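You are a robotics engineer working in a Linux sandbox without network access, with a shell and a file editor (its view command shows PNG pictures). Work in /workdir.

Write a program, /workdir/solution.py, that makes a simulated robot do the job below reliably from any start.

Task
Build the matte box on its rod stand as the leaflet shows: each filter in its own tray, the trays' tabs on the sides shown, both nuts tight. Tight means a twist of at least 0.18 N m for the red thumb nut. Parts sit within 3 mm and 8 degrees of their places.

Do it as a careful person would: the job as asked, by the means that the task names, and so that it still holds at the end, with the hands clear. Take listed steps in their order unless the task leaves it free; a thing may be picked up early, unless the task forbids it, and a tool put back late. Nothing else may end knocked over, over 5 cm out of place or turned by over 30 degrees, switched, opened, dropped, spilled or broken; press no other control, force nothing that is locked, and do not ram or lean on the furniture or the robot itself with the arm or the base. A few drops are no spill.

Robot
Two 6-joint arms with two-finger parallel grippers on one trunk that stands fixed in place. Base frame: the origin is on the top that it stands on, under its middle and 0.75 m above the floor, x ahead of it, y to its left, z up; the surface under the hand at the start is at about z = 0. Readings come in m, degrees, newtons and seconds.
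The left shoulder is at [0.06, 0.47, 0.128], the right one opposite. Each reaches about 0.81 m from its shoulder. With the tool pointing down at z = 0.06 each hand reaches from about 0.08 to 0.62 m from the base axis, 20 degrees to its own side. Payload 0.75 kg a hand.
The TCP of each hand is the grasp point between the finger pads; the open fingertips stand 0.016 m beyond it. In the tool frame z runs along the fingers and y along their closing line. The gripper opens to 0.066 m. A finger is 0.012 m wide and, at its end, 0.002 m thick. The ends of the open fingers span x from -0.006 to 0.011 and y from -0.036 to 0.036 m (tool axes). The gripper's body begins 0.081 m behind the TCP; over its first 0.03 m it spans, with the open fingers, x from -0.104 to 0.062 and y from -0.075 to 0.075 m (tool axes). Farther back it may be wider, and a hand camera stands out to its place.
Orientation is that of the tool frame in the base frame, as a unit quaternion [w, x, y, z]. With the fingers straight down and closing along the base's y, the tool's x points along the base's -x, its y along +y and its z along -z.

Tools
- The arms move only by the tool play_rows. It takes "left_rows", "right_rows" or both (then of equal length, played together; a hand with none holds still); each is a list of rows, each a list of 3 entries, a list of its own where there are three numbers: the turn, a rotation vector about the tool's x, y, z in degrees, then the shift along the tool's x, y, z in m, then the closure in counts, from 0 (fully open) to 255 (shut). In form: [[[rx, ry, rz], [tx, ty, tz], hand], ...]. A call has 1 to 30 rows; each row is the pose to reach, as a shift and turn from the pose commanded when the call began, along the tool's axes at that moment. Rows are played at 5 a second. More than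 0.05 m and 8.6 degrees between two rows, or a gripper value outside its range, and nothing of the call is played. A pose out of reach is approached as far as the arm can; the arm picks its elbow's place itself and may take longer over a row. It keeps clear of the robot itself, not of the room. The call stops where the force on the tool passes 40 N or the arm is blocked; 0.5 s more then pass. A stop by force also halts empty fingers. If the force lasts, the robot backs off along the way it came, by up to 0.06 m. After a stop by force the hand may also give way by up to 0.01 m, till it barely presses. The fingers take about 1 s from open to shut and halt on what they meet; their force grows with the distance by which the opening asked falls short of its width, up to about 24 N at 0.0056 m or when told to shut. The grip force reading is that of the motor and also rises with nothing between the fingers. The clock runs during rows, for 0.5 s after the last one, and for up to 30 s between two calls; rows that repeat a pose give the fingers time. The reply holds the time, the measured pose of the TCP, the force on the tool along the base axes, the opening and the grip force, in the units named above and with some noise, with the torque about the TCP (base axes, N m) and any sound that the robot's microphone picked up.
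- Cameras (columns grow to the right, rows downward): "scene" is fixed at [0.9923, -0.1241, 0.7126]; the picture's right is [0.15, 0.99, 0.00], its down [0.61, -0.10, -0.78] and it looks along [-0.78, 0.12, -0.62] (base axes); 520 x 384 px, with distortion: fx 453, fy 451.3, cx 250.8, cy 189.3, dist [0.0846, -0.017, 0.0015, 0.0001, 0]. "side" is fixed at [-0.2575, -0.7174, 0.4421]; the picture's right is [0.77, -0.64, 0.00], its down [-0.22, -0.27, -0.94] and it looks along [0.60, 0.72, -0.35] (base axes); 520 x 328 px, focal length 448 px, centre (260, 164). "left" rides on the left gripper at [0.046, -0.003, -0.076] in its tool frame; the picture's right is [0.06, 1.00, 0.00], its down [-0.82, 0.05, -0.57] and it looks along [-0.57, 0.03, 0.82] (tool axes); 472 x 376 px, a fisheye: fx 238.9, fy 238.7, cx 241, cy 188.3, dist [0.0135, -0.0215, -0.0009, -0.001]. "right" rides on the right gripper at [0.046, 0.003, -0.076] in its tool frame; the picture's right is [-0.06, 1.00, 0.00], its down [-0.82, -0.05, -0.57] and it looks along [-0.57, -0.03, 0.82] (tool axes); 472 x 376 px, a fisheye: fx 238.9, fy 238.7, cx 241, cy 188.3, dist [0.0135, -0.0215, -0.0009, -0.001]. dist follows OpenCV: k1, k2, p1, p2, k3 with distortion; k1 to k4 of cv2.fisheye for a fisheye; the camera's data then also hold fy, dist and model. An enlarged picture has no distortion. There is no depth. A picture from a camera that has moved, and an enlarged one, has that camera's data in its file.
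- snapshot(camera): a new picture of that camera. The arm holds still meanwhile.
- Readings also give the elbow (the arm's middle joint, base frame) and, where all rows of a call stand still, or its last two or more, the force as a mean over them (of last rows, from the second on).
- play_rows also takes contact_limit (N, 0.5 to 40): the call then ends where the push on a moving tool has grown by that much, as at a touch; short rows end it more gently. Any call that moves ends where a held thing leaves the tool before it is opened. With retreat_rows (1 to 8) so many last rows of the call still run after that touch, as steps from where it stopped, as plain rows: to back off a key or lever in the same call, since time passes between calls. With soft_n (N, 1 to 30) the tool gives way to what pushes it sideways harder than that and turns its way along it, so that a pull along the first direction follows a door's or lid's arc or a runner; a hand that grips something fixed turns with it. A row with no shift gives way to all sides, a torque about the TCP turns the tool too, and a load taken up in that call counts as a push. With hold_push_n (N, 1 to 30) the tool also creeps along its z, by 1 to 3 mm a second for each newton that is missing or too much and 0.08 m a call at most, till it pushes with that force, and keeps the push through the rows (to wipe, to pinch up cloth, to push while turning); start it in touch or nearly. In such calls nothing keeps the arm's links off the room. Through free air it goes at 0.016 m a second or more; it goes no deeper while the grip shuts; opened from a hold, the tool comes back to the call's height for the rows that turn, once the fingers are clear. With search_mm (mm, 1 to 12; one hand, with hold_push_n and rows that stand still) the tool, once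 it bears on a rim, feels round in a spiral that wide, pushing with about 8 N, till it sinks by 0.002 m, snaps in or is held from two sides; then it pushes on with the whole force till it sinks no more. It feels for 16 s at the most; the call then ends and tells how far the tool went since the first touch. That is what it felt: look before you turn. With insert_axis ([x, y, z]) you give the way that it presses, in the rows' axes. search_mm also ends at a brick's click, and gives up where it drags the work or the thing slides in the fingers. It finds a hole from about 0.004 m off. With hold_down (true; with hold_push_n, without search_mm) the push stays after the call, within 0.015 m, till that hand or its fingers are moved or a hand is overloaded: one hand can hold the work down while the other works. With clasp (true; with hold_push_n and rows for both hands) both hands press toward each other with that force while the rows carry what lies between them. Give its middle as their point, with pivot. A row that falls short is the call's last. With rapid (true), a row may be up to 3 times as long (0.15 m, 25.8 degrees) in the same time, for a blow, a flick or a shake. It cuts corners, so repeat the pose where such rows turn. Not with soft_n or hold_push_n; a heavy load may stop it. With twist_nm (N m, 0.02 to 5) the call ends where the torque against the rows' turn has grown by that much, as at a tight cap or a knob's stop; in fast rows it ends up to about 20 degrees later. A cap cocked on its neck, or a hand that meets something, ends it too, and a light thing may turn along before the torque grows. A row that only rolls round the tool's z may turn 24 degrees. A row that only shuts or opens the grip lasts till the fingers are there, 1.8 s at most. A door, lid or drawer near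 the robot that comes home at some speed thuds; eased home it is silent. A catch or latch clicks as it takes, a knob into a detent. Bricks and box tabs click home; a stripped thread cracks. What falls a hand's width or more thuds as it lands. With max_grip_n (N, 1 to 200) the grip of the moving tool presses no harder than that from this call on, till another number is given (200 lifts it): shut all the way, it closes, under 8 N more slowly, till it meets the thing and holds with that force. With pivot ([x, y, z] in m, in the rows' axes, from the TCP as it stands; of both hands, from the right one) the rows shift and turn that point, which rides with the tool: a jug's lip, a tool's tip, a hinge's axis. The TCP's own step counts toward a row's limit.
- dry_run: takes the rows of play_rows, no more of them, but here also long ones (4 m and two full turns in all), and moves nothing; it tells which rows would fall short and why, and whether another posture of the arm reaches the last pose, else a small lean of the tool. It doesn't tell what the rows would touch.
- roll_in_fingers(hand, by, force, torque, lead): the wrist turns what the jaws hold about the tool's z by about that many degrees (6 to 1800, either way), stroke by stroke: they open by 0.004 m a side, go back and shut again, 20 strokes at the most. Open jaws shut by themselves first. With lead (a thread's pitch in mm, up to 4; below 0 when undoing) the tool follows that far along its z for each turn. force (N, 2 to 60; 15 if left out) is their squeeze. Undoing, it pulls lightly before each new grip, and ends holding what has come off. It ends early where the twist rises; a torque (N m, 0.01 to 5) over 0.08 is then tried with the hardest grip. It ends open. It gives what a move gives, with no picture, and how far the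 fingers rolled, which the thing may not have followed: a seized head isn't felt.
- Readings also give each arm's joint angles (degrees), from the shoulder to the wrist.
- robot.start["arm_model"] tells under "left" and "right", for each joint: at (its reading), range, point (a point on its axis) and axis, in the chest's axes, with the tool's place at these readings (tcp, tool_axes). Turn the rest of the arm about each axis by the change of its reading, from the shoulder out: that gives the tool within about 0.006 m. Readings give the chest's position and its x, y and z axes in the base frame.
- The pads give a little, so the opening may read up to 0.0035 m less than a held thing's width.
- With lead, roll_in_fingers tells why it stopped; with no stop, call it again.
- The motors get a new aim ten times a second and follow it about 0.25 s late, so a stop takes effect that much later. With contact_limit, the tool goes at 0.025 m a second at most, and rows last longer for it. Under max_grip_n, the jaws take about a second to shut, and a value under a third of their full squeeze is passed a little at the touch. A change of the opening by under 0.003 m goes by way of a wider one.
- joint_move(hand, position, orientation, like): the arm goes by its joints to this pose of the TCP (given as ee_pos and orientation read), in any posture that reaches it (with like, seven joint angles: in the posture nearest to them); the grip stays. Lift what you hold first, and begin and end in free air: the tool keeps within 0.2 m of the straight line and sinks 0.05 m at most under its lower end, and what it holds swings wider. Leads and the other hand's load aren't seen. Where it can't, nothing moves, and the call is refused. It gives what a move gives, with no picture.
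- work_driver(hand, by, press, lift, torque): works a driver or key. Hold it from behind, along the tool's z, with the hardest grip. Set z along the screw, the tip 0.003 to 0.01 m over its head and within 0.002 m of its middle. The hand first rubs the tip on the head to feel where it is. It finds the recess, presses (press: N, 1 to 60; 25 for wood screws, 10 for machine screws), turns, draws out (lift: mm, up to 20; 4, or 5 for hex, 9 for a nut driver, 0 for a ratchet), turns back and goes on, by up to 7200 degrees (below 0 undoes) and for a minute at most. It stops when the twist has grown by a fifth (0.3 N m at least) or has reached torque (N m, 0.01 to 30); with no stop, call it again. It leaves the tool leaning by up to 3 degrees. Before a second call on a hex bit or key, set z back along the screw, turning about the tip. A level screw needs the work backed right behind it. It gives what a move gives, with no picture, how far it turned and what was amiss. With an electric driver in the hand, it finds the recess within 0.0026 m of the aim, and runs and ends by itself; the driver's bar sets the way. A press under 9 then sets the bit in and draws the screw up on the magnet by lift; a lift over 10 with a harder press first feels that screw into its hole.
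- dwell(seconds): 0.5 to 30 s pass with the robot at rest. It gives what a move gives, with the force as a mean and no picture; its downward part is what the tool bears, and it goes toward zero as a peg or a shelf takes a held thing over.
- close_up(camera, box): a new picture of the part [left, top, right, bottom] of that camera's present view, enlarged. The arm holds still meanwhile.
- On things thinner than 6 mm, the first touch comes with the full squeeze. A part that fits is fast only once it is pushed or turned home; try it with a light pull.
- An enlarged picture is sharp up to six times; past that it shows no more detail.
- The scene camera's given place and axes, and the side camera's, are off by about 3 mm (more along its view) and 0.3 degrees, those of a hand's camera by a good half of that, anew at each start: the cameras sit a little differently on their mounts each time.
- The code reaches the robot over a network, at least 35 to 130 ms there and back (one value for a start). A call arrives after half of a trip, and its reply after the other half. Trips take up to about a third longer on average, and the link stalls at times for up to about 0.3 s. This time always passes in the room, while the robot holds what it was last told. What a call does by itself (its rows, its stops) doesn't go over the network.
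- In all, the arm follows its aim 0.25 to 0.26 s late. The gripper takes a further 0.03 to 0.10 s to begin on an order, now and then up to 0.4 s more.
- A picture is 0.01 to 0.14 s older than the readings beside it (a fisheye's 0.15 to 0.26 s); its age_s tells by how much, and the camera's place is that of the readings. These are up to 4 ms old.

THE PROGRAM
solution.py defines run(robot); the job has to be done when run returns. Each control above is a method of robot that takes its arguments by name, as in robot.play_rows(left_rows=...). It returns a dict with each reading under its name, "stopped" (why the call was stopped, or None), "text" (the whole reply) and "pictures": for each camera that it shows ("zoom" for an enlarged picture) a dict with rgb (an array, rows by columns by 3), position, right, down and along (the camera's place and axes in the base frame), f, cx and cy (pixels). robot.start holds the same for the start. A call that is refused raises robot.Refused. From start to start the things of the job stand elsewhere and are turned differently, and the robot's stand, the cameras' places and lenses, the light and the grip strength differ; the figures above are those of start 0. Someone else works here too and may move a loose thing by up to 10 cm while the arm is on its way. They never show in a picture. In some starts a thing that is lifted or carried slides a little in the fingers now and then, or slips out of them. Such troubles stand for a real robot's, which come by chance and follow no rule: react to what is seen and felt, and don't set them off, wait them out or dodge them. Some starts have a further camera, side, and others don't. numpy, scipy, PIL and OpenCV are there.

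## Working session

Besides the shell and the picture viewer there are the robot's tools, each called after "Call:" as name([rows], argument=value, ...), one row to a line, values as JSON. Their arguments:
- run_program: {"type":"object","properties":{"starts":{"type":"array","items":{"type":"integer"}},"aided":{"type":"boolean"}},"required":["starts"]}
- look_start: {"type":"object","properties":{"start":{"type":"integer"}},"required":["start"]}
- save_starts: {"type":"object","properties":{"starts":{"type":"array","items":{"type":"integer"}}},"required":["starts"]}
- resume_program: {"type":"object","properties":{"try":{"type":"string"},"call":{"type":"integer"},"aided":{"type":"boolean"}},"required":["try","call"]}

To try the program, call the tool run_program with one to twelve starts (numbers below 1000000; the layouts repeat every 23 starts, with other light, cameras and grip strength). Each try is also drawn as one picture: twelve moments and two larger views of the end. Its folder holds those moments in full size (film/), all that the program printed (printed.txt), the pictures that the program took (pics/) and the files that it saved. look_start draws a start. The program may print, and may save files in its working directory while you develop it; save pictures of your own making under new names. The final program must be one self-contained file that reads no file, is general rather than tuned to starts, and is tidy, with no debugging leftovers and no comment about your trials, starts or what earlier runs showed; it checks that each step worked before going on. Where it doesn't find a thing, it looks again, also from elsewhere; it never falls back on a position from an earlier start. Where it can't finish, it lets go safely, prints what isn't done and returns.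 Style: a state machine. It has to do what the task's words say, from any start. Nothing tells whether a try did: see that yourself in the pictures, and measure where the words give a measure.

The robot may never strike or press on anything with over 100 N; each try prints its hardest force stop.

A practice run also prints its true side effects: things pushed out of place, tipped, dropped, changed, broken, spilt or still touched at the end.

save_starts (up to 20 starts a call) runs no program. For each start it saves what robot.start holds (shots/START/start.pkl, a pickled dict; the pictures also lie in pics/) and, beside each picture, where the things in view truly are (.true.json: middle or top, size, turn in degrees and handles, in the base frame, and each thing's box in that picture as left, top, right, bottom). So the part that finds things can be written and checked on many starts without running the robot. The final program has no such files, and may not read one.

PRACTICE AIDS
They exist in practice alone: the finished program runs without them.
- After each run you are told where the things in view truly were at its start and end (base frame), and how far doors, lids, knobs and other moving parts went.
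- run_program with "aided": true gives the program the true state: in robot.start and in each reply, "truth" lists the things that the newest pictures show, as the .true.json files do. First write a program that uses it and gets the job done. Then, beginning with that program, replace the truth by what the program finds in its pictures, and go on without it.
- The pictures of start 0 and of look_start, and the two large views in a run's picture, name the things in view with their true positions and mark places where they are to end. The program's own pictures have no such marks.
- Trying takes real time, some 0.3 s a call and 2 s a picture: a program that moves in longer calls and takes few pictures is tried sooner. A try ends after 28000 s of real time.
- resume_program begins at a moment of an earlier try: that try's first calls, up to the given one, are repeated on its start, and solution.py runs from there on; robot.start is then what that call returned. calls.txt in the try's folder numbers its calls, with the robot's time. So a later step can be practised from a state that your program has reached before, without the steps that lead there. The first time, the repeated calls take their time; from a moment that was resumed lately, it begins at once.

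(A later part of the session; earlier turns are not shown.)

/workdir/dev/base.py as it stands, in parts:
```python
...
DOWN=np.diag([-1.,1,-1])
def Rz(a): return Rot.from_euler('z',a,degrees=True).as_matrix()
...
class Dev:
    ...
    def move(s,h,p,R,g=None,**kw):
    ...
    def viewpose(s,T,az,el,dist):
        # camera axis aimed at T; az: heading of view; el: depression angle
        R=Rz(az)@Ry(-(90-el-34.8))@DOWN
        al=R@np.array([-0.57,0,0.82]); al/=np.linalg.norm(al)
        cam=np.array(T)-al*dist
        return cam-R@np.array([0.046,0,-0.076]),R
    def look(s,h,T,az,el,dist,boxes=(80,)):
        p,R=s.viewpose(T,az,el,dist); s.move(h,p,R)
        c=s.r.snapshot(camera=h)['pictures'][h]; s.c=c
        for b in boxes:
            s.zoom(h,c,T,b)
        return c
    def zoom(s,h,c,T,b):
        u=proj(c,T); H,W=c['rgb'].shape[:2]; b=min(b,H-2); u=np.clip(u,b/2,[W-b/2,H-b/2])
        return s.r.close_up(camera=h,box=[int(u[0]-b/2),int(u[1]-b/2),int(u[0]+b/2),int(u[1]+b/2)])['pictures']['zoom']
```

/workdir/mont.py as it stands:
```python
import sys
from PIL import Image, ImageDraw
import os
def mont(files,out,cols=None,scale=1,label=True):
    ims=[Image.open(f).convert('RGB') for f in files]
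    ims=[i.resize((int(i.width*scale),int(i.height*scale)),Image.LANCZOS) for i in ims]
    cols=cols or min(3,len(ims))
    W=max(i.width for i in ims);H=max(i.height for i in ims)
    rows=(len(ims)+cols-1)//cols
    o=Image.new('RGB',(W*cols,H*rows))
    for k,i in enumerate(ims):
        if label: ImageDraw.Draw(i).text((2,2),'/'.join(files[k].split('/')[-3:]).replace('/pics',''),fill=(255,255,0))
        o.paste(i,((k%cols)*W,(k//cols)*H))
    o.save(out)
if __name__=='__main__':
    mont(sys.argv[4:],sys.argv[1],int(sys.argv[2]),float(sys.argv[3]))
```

View /workdir/view/a.png

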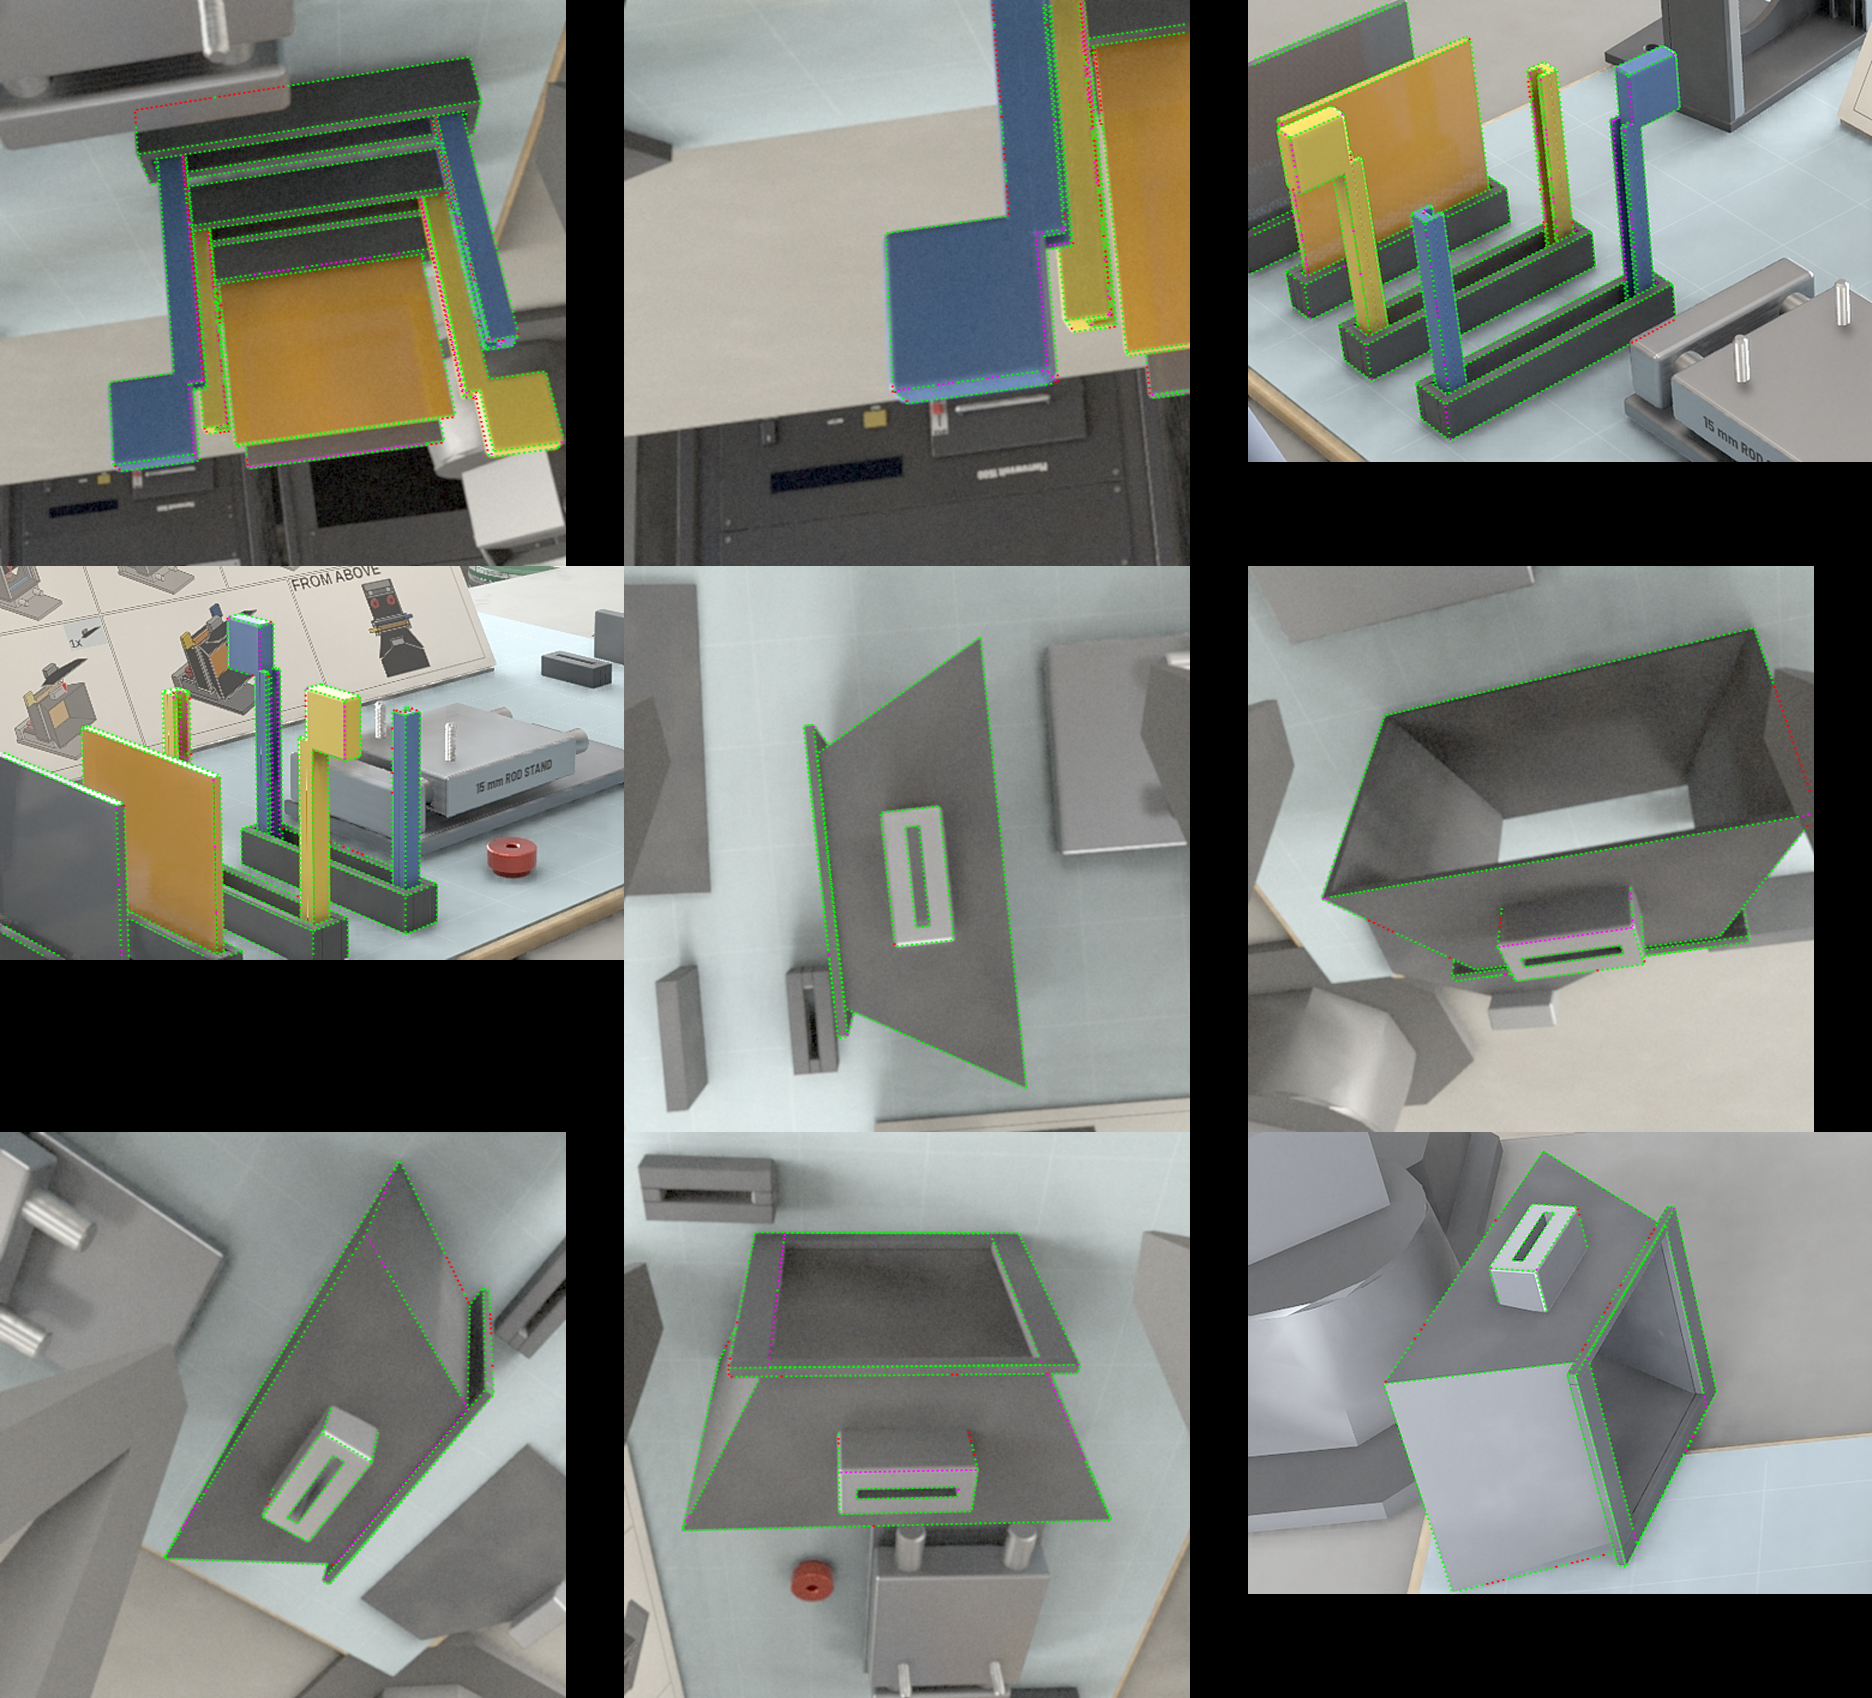

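```bash
cd /workdir
cat > solution.py <<'E'
import sys,json; sys.path.insert(0,'/workdir/dev')
from base import *
def run(robot):
    d=Dev(robot); rng=np.random.default_rng(0); recs=[]
    def rec(h):
        r=robot.snapshot(camera=h); recs.append((h,{k:v for k,v in d.last.items() if k not in('pictures','text','truth')},r['pictures'][h],d.cmd[h]))
        return r['pictures'][h]
    T={}
    for t in robot.start['truth']: T[t['name']+('2' if t['name'] in T else '')]=t
    bx,by=T['matte box kit board']['centre'][:2]
    # gripper portraits
    P=np.array([0.3,-0.12,0.2])
    d.move('left',[0.3,0.25,0.3],DOWN)
    d.move('right',P,DOWN)
    c=d.look('left',P+[0,0,0.05],-90,3,0.33,(150,))
    d.move('right',P,Rz(90)@DOWN); d.zoom('left',c,P+[0,0,0.05],150); d.zoom('left',c,P+[0,0,0.02],80); rec('right')
    d.move('right',P,Rz(90)@DOWN,g=150); d.move('right',P,Rz(90)@DOWN); d.zoom('left',c,P+[0,0,0.02],80); rec('right')
    d.move('right',P,Rz(90)@DOWN,g=255); d.move('right',P,Rz(90)@DOWN); d.zoom('left',c,P+[0,0,0.02],80); rec('right')
    d.move('right',P,DOWN,g=0); d.zoom('left',c,P+[0,0,0.02],80)
    for h,o,s in(('right','left',-1),('left','right',1)):
        d.move(o,[0.25,-s*0.45,0.3],DOWN)
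        for k in range(16):
            tgt=np.array([bx-0.13+rng.uniform(-.04,.04),by+0.06+rng.uniform(-.08,.12)+0.03*s,0.05])
            az=-s*rng.uniform(-20,120); el=rng.uniform(40,72); 
            p,R=d.viewpose(tgt,az,el,rng.uniform(0.27,0.36)); p[2]=max(p[2],0.2); p[0]=np.clip(p[0],0.14,bx)
            d.move(h,p,R); rec(h)
    pickle.dump((recs,robot.start['arm_model']),open('recs.pkl','wb'))
E
```

```text
(no output)
```

Call:
run_program(starts=[0,12,16], aided=true)

```text
start 0: the program ran to its end; ended at 117 s after 85 calls; force stops 0; side effects: none; picture: runs/011_start0/film.png
truly, at the start (base frame, m): filter housing middle [0.484, 0.279, 0.064], turned -92.0 degrees; blue filter tray middle [0.256, 0.08, 0.076], turned -90.0 degrees; yellow filter tray middle [0.234, 0.138, 0.076], turned 90.0 degrees; grey square filter middle [0.245, 0.242, 0.061], turned -90.0 degrees; orange square filter middle [0.245, 0.192, 0.061], turned -90.0 degrees; lens hood middle [0.156, -0.339, 0.072], turned -105.0 degrees; top flag middle [0.415, -0.342, 0.035], turned -90.0 degrees; red thumb nut middle [0.385, -0.092, 0.018], turned -67.0 degrees; red thumb nut middle [0.169, -0.033, 0.018], turned 107.0 degrees; rod stand middle [0.295, -0.075, 0.042], turned -90.0 degrees; matte box kit board middle [0.405, -0.07, 0.024], turned -90.0 degrees; matte box leaflet middle [0.566, -0.07, 0.144], turned -90.0 degrees
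truly, at the end (base frame, m): filter housing middle [0.484, 0.279, 0.064], turned -92.0 degrees; blue filter tray middle [0.256, 0.08, 0.076], turned -90.0 degrees; yellow filter tray middle [0.234, 0.138, 0.076], turned 90.0 degrees; grey square filter middle [0.245, 0.242, 0.061], turned -90.0 degrees; orange square filter middle [0.245, 0.192, 0.061], turned -90.0 degrees; lens hood middle [0.156, -0.339, 0.072], turned -105.0 degrees; top flag middle [0.415, -0.342, 0.035], turned -90.0 degrees; red thumb nut middle [0.385, -0.092, 0.018], turned -67.0 degrees; red thumb nut middle [0.169, -0.033, 0.018], turned 107.0 degrees; rod stand middle [0.295, -0.075, 0.042], turned -90.0 degrees; matte box kit board middle [0.405, -0.07, 0.024], turned -90.0 degrees; matte box leaflet middle [0.566, -0.07, 0.144], turned -90.0 degrees

start 12: the program ran to its end; ended at 116 s after 85 calls; force stops 0; side effects: none; picture: runs/011_start12/film.png
truly, at the start (base frame, m): filter housing middle [0.447, 0.235, 0.064], turned -62.0 degrees; blue filter tray middle [0.206, 0.08, 0.076], turned -90.0 degrees; yellow filter tray middle [0.184, 0.138, 0.076], turned 90.0 degrees; grey square filter middle [0.195, 0.242, 0.061], turned -90.0 degrees; orange square filter middle [0.195, 0.192, 0.061], turned -90.0 degrees; lens hood middle [0.293, -0.254, 0.072], turned 92.0 degrees; top flag middle [0.224, -0.397, 0.008], turned 88.0 degrees; red thumb nut middle [0.101, -0.169, 0.018], turned 121.0 degrees; red thumb nut middle [0.328, -0.067, 0.018], turned 42.0 degrees; matte box leaflet middle [0.516, -0.07, 0.144], turned -90.0 degrees; rod stand middle [0.245, -0.075, 0.042], turned -90.0 degrees; matte box kit board middle [0.355, -0.07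, 0.024], turned -90.0 degrees
truly, at the end (base frame, m): filter housing middle [0.447, 0.235, 0.064], turned -62.0 degrees; blue filter tray middle [0.206, 0.08, 0.076], turned -90.0 degrees; yellow filter tray middle [0.184, 0.138, 0.076], turned 90.0 degrees; grey square filter middle [0.195, 0.242, 0.061], turned -90.0 degrees; orange square filter middle [0.195, 0.192, 0.061], turned -90.0 degrees; lens hood middle [0.293, -0.254, 0.072], turned 92.0 degrees; top flag middle [0.224, -0.397, 0.008], turned 88.0 degrees; red thumb nut middle [0.101, -0.169, 0.018], turned 121.0 degrees; red thumb nut middle [0.328, -0.067, 0.018], turned 42.0 degrees; rod stand middle [0.245, -0.075, 0.042], turned -90.0 degrees; matte box kit board middle [0.355, -0.07, 0.024], turned -90.0 degrees; matte box leaflet middle [0.516, -0.07, 0.144], turned -90.0 degrees

start 16: the program ran to its end; ended at 115 s after 85 calls; force stops 0; side effects: none; picture: runs/011_start16/film.png
truly, at the start (base frame, m): filter housing middle [0.473, 0.276, 0.064], turned -131.0 degrees; blue filter tray middle [0.306, 0.08, 0.076], turned -90.0 degrees; yellow filter tray middle [0.284, 0.138, 0.076], turned 90.0 degrees; grey square filter middle [0.295, 0.242, 0.061], turned -90.0 degrees; orange square filter middle [0.295, 0.192, 0.061], turned -90.0 degrees; lens hood middle [0.264, -0.363, 0.072], turned -156.0 degrees; top flag middle [0.502, -0.409, 0.024], turned 156.0 degrees; red thumb nut middle [0.418, 0.168, 0.018], turned -166.0 degrees; red thumb nut middle [0.451, -0.087, 0.018], turned 113.0 degrees; rod stand middle [0.345, -0.075, 0.042], turned -90.0 degrees; matte box kit board middle [0.455, -0.07, 0.024], turned -90.0 degrees; matte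 box leaflet middle [0.616, -0.07, 0.144], turned -90.0 degrees
truly, at the end (base frame, m): filter housing middle [0.473, 0.276, 0.064], turned -131.0 degrees; blue filter tray middle [0.306, 0.08, 0.076], turned -90.0 degrees; yellow filter tray middle [0.284, 0.138, 0.076], turned 90.0 degrees; grey square filter middle [0.295, 0.242, 0.061], turned -90.0 degrees; orange square filter middle [0.295, 0.192, 0.061], turned -90.0 degrees; lens hood middle [0.264, -0.363, 0.072], turned -156.0 degrees; top flag middle [0.502, -0.409, 0.024], turned 156.0 degrees; red thumb nut middle [0.418, 0.168, 0.018], turned -166.0 degrees; red thumb nut middle [0.451, -0.087, 0.018], turned 113.0 degrees; rod stand middle [0.345, -0.075, 0.042], turned -90.0 degrees; matte box kit board middle [0.455, -0.07, 0.024], turned -90.0 degrees; matte box leaflet middle [0.616, -0.07, 0.144], turned -90.0 degrees
```

```bash
cd /workdir; python3 mont.py view/a.png 3 1.2 $(ls runs/011_start12/pics/*zoom.png | head -6); grep -v None runs/011*/log.txt | head
```

```text
(no output)
```

View /workdir/view/a.png

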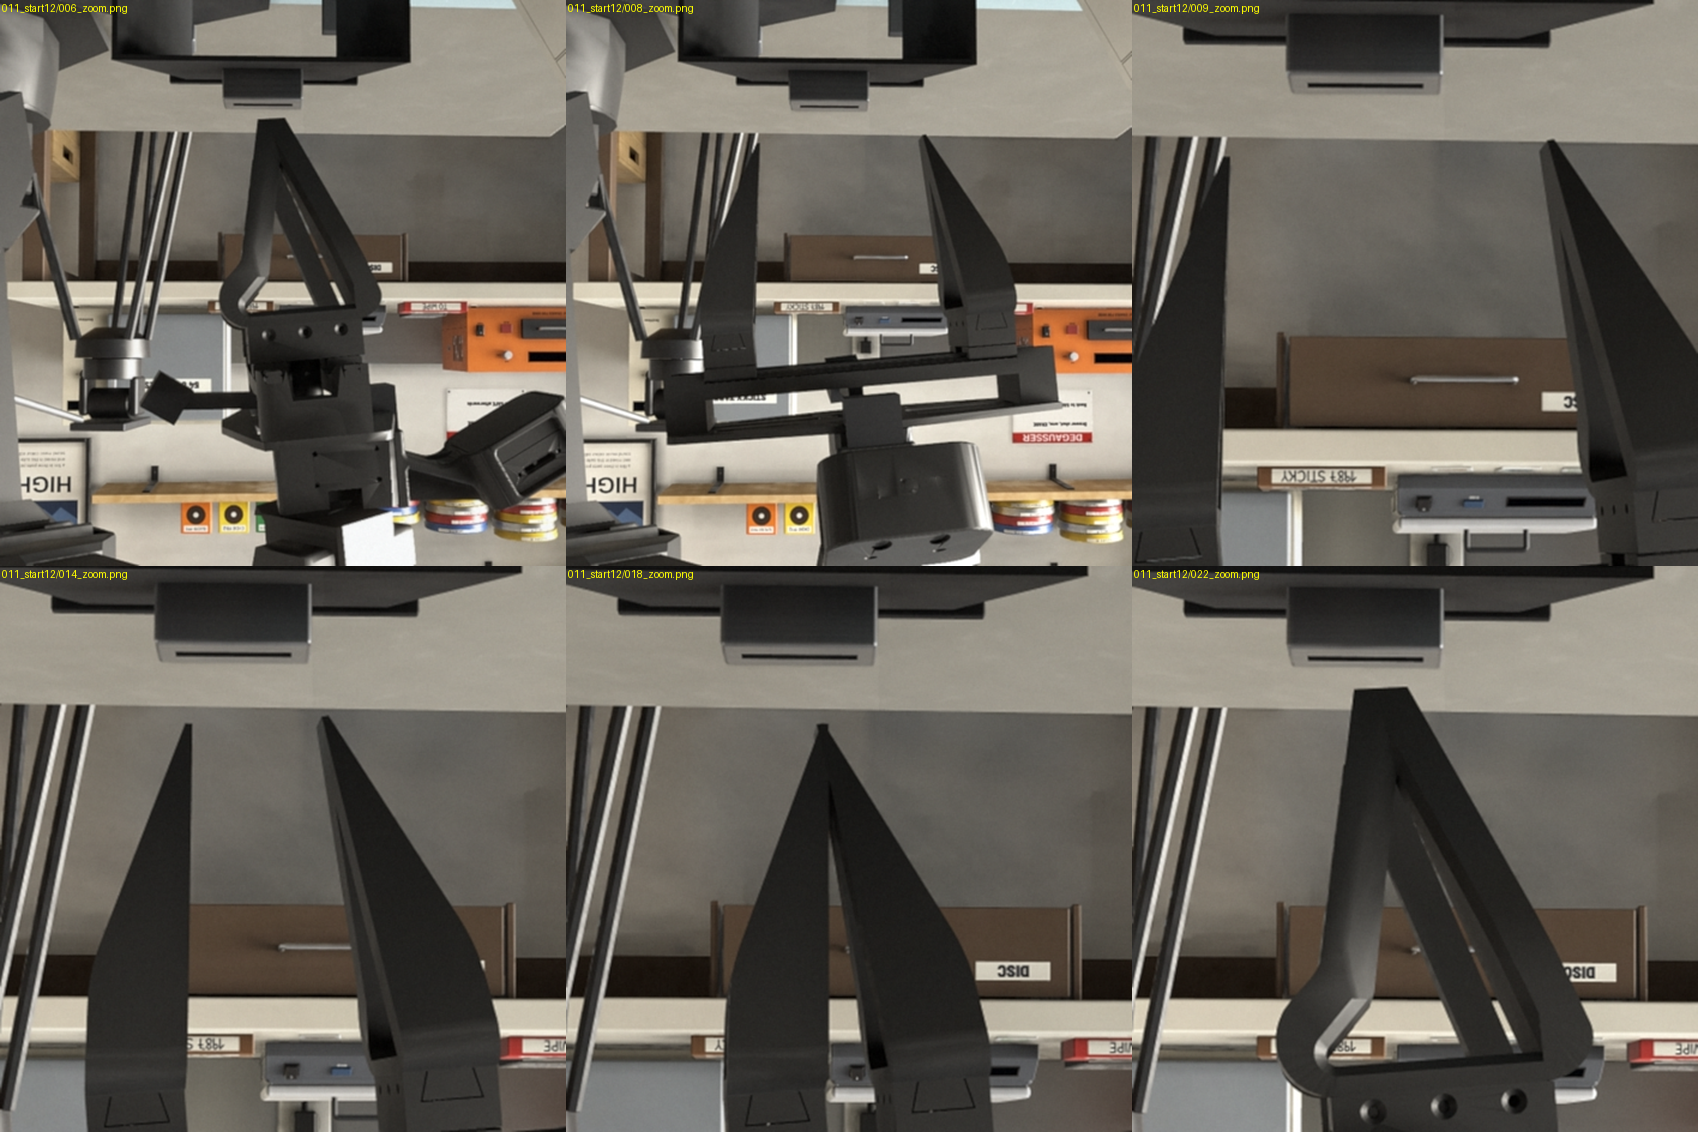

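```bash
cd /workdir && ls -la . src dev && wc -l src/* dev/*.py
```

```text
.:
total 52
drwxr-xr-x  9 agent agent 4096 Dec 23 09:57 .
drwxr-xr-x 22 root  root  4096 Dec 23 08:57 ..
drwxr-xr-x  3 agent agent 4096 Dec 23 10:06 dev
-rw-r--r--  1 agent agent  719 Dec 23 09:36 mont.py
drwxr-xr-x  2 agent agent 4096 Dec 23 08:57 pics
drwxr-xr-x 31 agent agent 4096 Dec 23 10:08 runs
drwxr-xr-x 42 agent agent 4096 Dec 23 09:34 shots
-rw-r--r--  1 agent agent 1580 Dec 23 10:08 solution.py
drwxr-xr-x  2 agent agent 4096 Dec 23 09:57 src
drwxr-xr-x  3 agent agent 4096 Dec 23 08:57 start0
-rw-r--r--  1 agent agent  555 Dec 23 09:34 tab.py
drwxr-xr-x  2 agent agent 4096 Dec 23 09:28 view

dev:
total 36
drwxr-xr-x 3 agent agent 4096 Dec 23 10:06 .
drwxr-xr-x 9 agent agent 4096 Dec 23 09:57 ..
drwxr-xr-x 2 agent agent 4096 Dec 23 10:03 __pycache__
-rw-r--r-- 1 agent agent 2839 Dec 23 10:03 base.py
-rw-r--r-- 1 agent agent 3401 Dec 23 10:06 calib.py
-rw-r--r-- 1 agent agent 4548 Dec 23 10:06 ds1.json
-rw-r--r-- 1 agent agent 3718 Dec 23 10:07 models0.py
-rw-r--r-- 1 agent agent 1804 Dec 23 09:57 v.py

src:
total 36
drwxr-xr-x 2 agent agent  4096 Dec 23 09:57 .
drwxr-xr-x 9 agent agent  4096 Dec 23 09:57 ..
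-rw-r--r-- 1 agent agent  1625 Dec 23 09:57 a_geom.py
-rw-r--r-- 1 agent agent  6741 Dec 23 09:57 b_solid.py
-rw-r--r-- 1 agent agent 14603 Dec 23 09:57 d_vision.py
   79 src/a_geom.py
  134 src/b_solid.py
  294 src/d_vision.py
   54 dev/base.py
   64 dev/calib.py
   58 dev/models0.py
   30 dev/v.py
  713 total
```

```bash
cd /workdir && cat src/a_geom.py src/b_solid.py
```

```text
import cv2
import numpy as np
from scipy.spatial.transform import Rotation

MM = 1e-3
DEG = np.pi / 180
UP = np.array([0.0, 0.0, 1.0])


# ---------------------------------------------------------------- poses (4 x 4 matrices)

def unit(v):
    v = np.asarray(v, float)
    return v / (np.linalg.norm(v, axis=-1, keepdims=True) + 1e-12)


def pose(rotation=None, position=(0, 0, 0)):
    T = np.eye(4)
    if rotation is not None:
        T[:3, :3] = rotation
    T[:3, 3] = position
    return T


def shift(x=0.0, y=0.0, z=0.0):
    return pose(None, (x, y, z))


def rotvec_matrix(v):
    return cv2.Rodrigues(np.asarray(v, float))[0]


def matrix_rotvec(R):
    return Rotation.from_matrix(R).as_rotvec()


def turn(axis, degrees):
    axis = np.eye(3)["xyz".index(axis)] if isinstance(axis, str) else unit(axis)
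    return pose(rotvec_matrix(axis * degrees * DEG))


def inv(T):
    return pose(T[:3, :3].T, -T[:3, :3].T @ T[:3, 3])


def apply(T, points):
    return np.asarray(points, float) @ T[:3, :3].T + T[:3, 3]


def from_twist(v):
    return pose(rotvec_matrix(v[3:]), v[:3])


def to_twist(T):
    return np.r_[T[:3, 3], matrix_rotvec(T[:3, :3])]


def blend(A, B, s):
    return A @ from_twist(s * to_twist(inv(A) @ B))


def gap(A, B):
    """Distance (m) and angle (degrees) between two poses."""
    v = to_twist(inv(A) @ B)
    return np.linalg.norm(v[:3]), np.linalg.norm(v[3:]) / DEG


def heading(T):
    return np.arctan2(T[1, 0] - T[0, 1], T[0, 0] + T[1, 1]) / DEG


def lean(T):
    return np.arccos(np.clip(T[2, 2], -1, 1)) / DEG


def wrap(degrees):
    return (degrees + 180.0) % 360.0 - 180.0


# ---------------------------------------------------------------- solids

class Piece:
    """A convex solid lofted between two polygons given in mm."""

    def __init__(self, low, high, bevel=0.0, smooth=False, bore=None, drawn=True, tone=None):
        n = len(low)
        self.points = np.vstack([low, high]).astype(float) * MM
        self.bevel, self.smooth, self.bore, self.drawn, self.tone = bevel * MM, smooth, bore, drawn, tone
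        faces = [list(range(n)), list(range(n, 2 * n))]
        faces += [[i, (i + 1) % n, n + (i + 1) % n, n + i] for i in range(n)]
        normals, offsets = [], []
        for face in faces:
            corners = self.points[face]
            middle = corners.mean(0)
            normal = unit(np.cross(corners - middle, np.roll(corners, -1, 0) - middle).sum(0) * 1e6)
            normal *= np.sign(normal @ (middle - self.points.mean(0)))
            normals.append(normal)
            offsets.append(normal @ middle)
        self.normals, self.offsets = np.array(normals), np.array(offsets)
        self.edges = []
        for i in range(n):
            j = (i + 1) % n
            self.edges += [(i, j, 0, 2 + i, False), (n + i, n + j, 1, 2 + i, False),
                           (j, n + j, 2 + i, 2 + j, smooth)]


def prism(outline, axis, low, high, **options):
    """A polygon drawn out along an axis; its coordinates are the two other axes in order."""
    return Piece(*(np.insert(np.array(outline, float), "xyz".index(axis), level, axis=1)
                   for level in (low, high)), **options)


def box(x0, x1, y0, y1, z0, z1, **options):
    return prism([(x0, y0), (x1, y0), (x1, y1), (x0, y1)], "z", z0, z1, **options)


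def circle(a, b, radius, n=24):
    angle = np.arange(n) * 2 * np.pi / n
    radius = radius * 2 / (1 + np.cos(np.pi / n))
    return np.c_[a + radius * np.cos(angle), b + radius * np.sin(angle)]


def rod(a, b, radius, axis, low, high, n=24, **options):
    return prism(circle(a, b, radius, n), axis, low, high, smooth=True, **options)


def ring(a, b, radius, axis, level, n=24):
    """The line segments of a circle that is drawn on a face."""
    points = np.insert(circle(a, b, radius, n), "xyz".index(axis), level, axis=1)
    return list(zip(points, np.roll(points, -1, 0)))


class Shape:
    """A rigid thing: convex pieces, the edges of their union, and lines drawn on their faces."""

    def __init__(self, pieces, lines=()):
        self.pieces, self.lines = pieces, list(lines)
        self.points = np.vstack([p.points for p in pieces])
        self.middle = (self.points.min(0) + self.points.max(0)) / 2
        self.radius = np.linalg.norm(self.points - self.middle, axis=1).max()
        self.normals = np.vstack([p.normals for p in pieces]).astype(np.float32)
        self.offsets = np.concatenate([p.offsets for p in pieces]).astype(np.float32)
        self.first = np.cumsum([0] + [len(p.offsets) for p in pieces[:-1]])
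        self._edges = None

    def distance(self, points):
        """A lower bound of the points' distance from the solid; below zero inside."""
        height = np.asarray(points, np.float32) @ self.normals.T - self.offsets
        return np.maximum.reduceat(height, self.first, axis=1).min(1)

    def blocks(self, points, eye):
        """Which of the points the solid hides from the eye."""
        hidden = np.zeros(len(points), bool)
        ray = eye - points
        along = np.clip(((self.middle - points) * ray).sum(1) / (ray * ray).sum(1), 0, 1)
        near = np.linalg.norm(points + along[:, None] * ray - self.middle, axis=1) < self.radius
        if not near.any():
            return hidden
        points, ray = points[near], ray[near]
        height = points.astype(np.float32) @ self.normals.T - self.offsets
        slope = ray.astype(np.float32) @ self.normals.T
        slope[np.abs(slope) < 1e-9] = 1e-9
        t = -height / slope
        enter = np.maximum.reduceat(np.where(slope < 0, t, 0), self.first, axis=1)
        leave = np.minimum.reduceat(np.where(slope > 0, t, 1), self.first, axis=1)
        hit = leave > enter
        for k, piece in enumerate(self.pieces):
            if piece.bore is not None:
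                y, z, radius = np.array(piece.bore) * MM
                ends = [points + s[:, k, None] * ray for s in (enter, leave)]
                hit[:, k] &= np.maximum(*(np.hypot(e[:, 1] - y, e[:, 2] - z) for e in ends)) > radius + 0.3 * MM
        hidden[near] = hit.any(1)
        return hidden

    @property
    def edges(self):
        """Arrays over the edges: ends a and b, face normals n1 and n2, the free side, bevel, kind, tone."""
        if self._edges is None:
            rows = [row for k, piece in enumerate(self.pieces) if piece.drawn for row in self._edges_of(k, piece)]
            for k, (a, b) in enumerate(self.lines):
                a, b = np.array(a) * MM, np.array(b) * MM
                ways = np.vstack([np.eye(3), -np.eye(3)])
                free = ways[np.argmax(self.distance((a + b) / 2 + 0.3 * MM * ways))]
                rows.append((a, b, free, free, free, 0.0, FLAT, NO_TONE, (-1, k, 0, 0.0, 1.0)))
            names = ("a", "b", "n1", "n2", "free", "bevel", "kind", "tone", "source")
            self._edges = {name: np.array(column) for name, column in zip(names, zip(*rows))}
        return self._edges

    def _edges_of(self, index, piece):
        for i, j, f1, f2, smooth in piece.edges:
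            a, b, n1, n2 = piece.points[i], piece.points[j], piece.normals[f1], piece.normals[f2]
            count = int(np.clip(np.linalg.norm(b - a) / MM, 1, 120))
            probes = a + ((np.arange(count) + 0.5) / count)[:, None] * (b - a)
            duals = np.linalg.pinv(np.array([n1, n2])).T
            sides = np.array([duals[0] - duals[1], duals[1] - duals[0], duals[0] + duals[1]])
            filled = np.array([self.distance(probes + 0.05 * MM * side) < 0 for side in sides])
            code = np.where(~filled.any(0), 3, np.where(filled.sum(0) == 2, np.argmin(filled, 0), -1))
            cuts = np.r_[0, np.flatnonzero(np.diff(code)) + 1, count]
            for start, end in zip(cuts[:-1], cuts[1:]):
                if code[start] < 0 or (smooth and code[start] != 3):
                    continue
                convex = code[start] == 3
                s0, s1 = start / count, end / count
                yield (a + s0 * (b - a), a + s1 * (b - a), n1, n2, unit(sides[min(code[start], 2)]),
                       piece.bevel if convex and not smooth else 0.0,
                       ROUND if smooth else CONVEX if convex else FLAT,
                       NO_TONE if piece.tone is None else piece.tone, (index, i, j, s0, s1))


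FLAT, CONVEX, ROUND = range(3)
NO_TONE, DARK, BLUE, YELLOW, ORANGE, RED = range(6)
```

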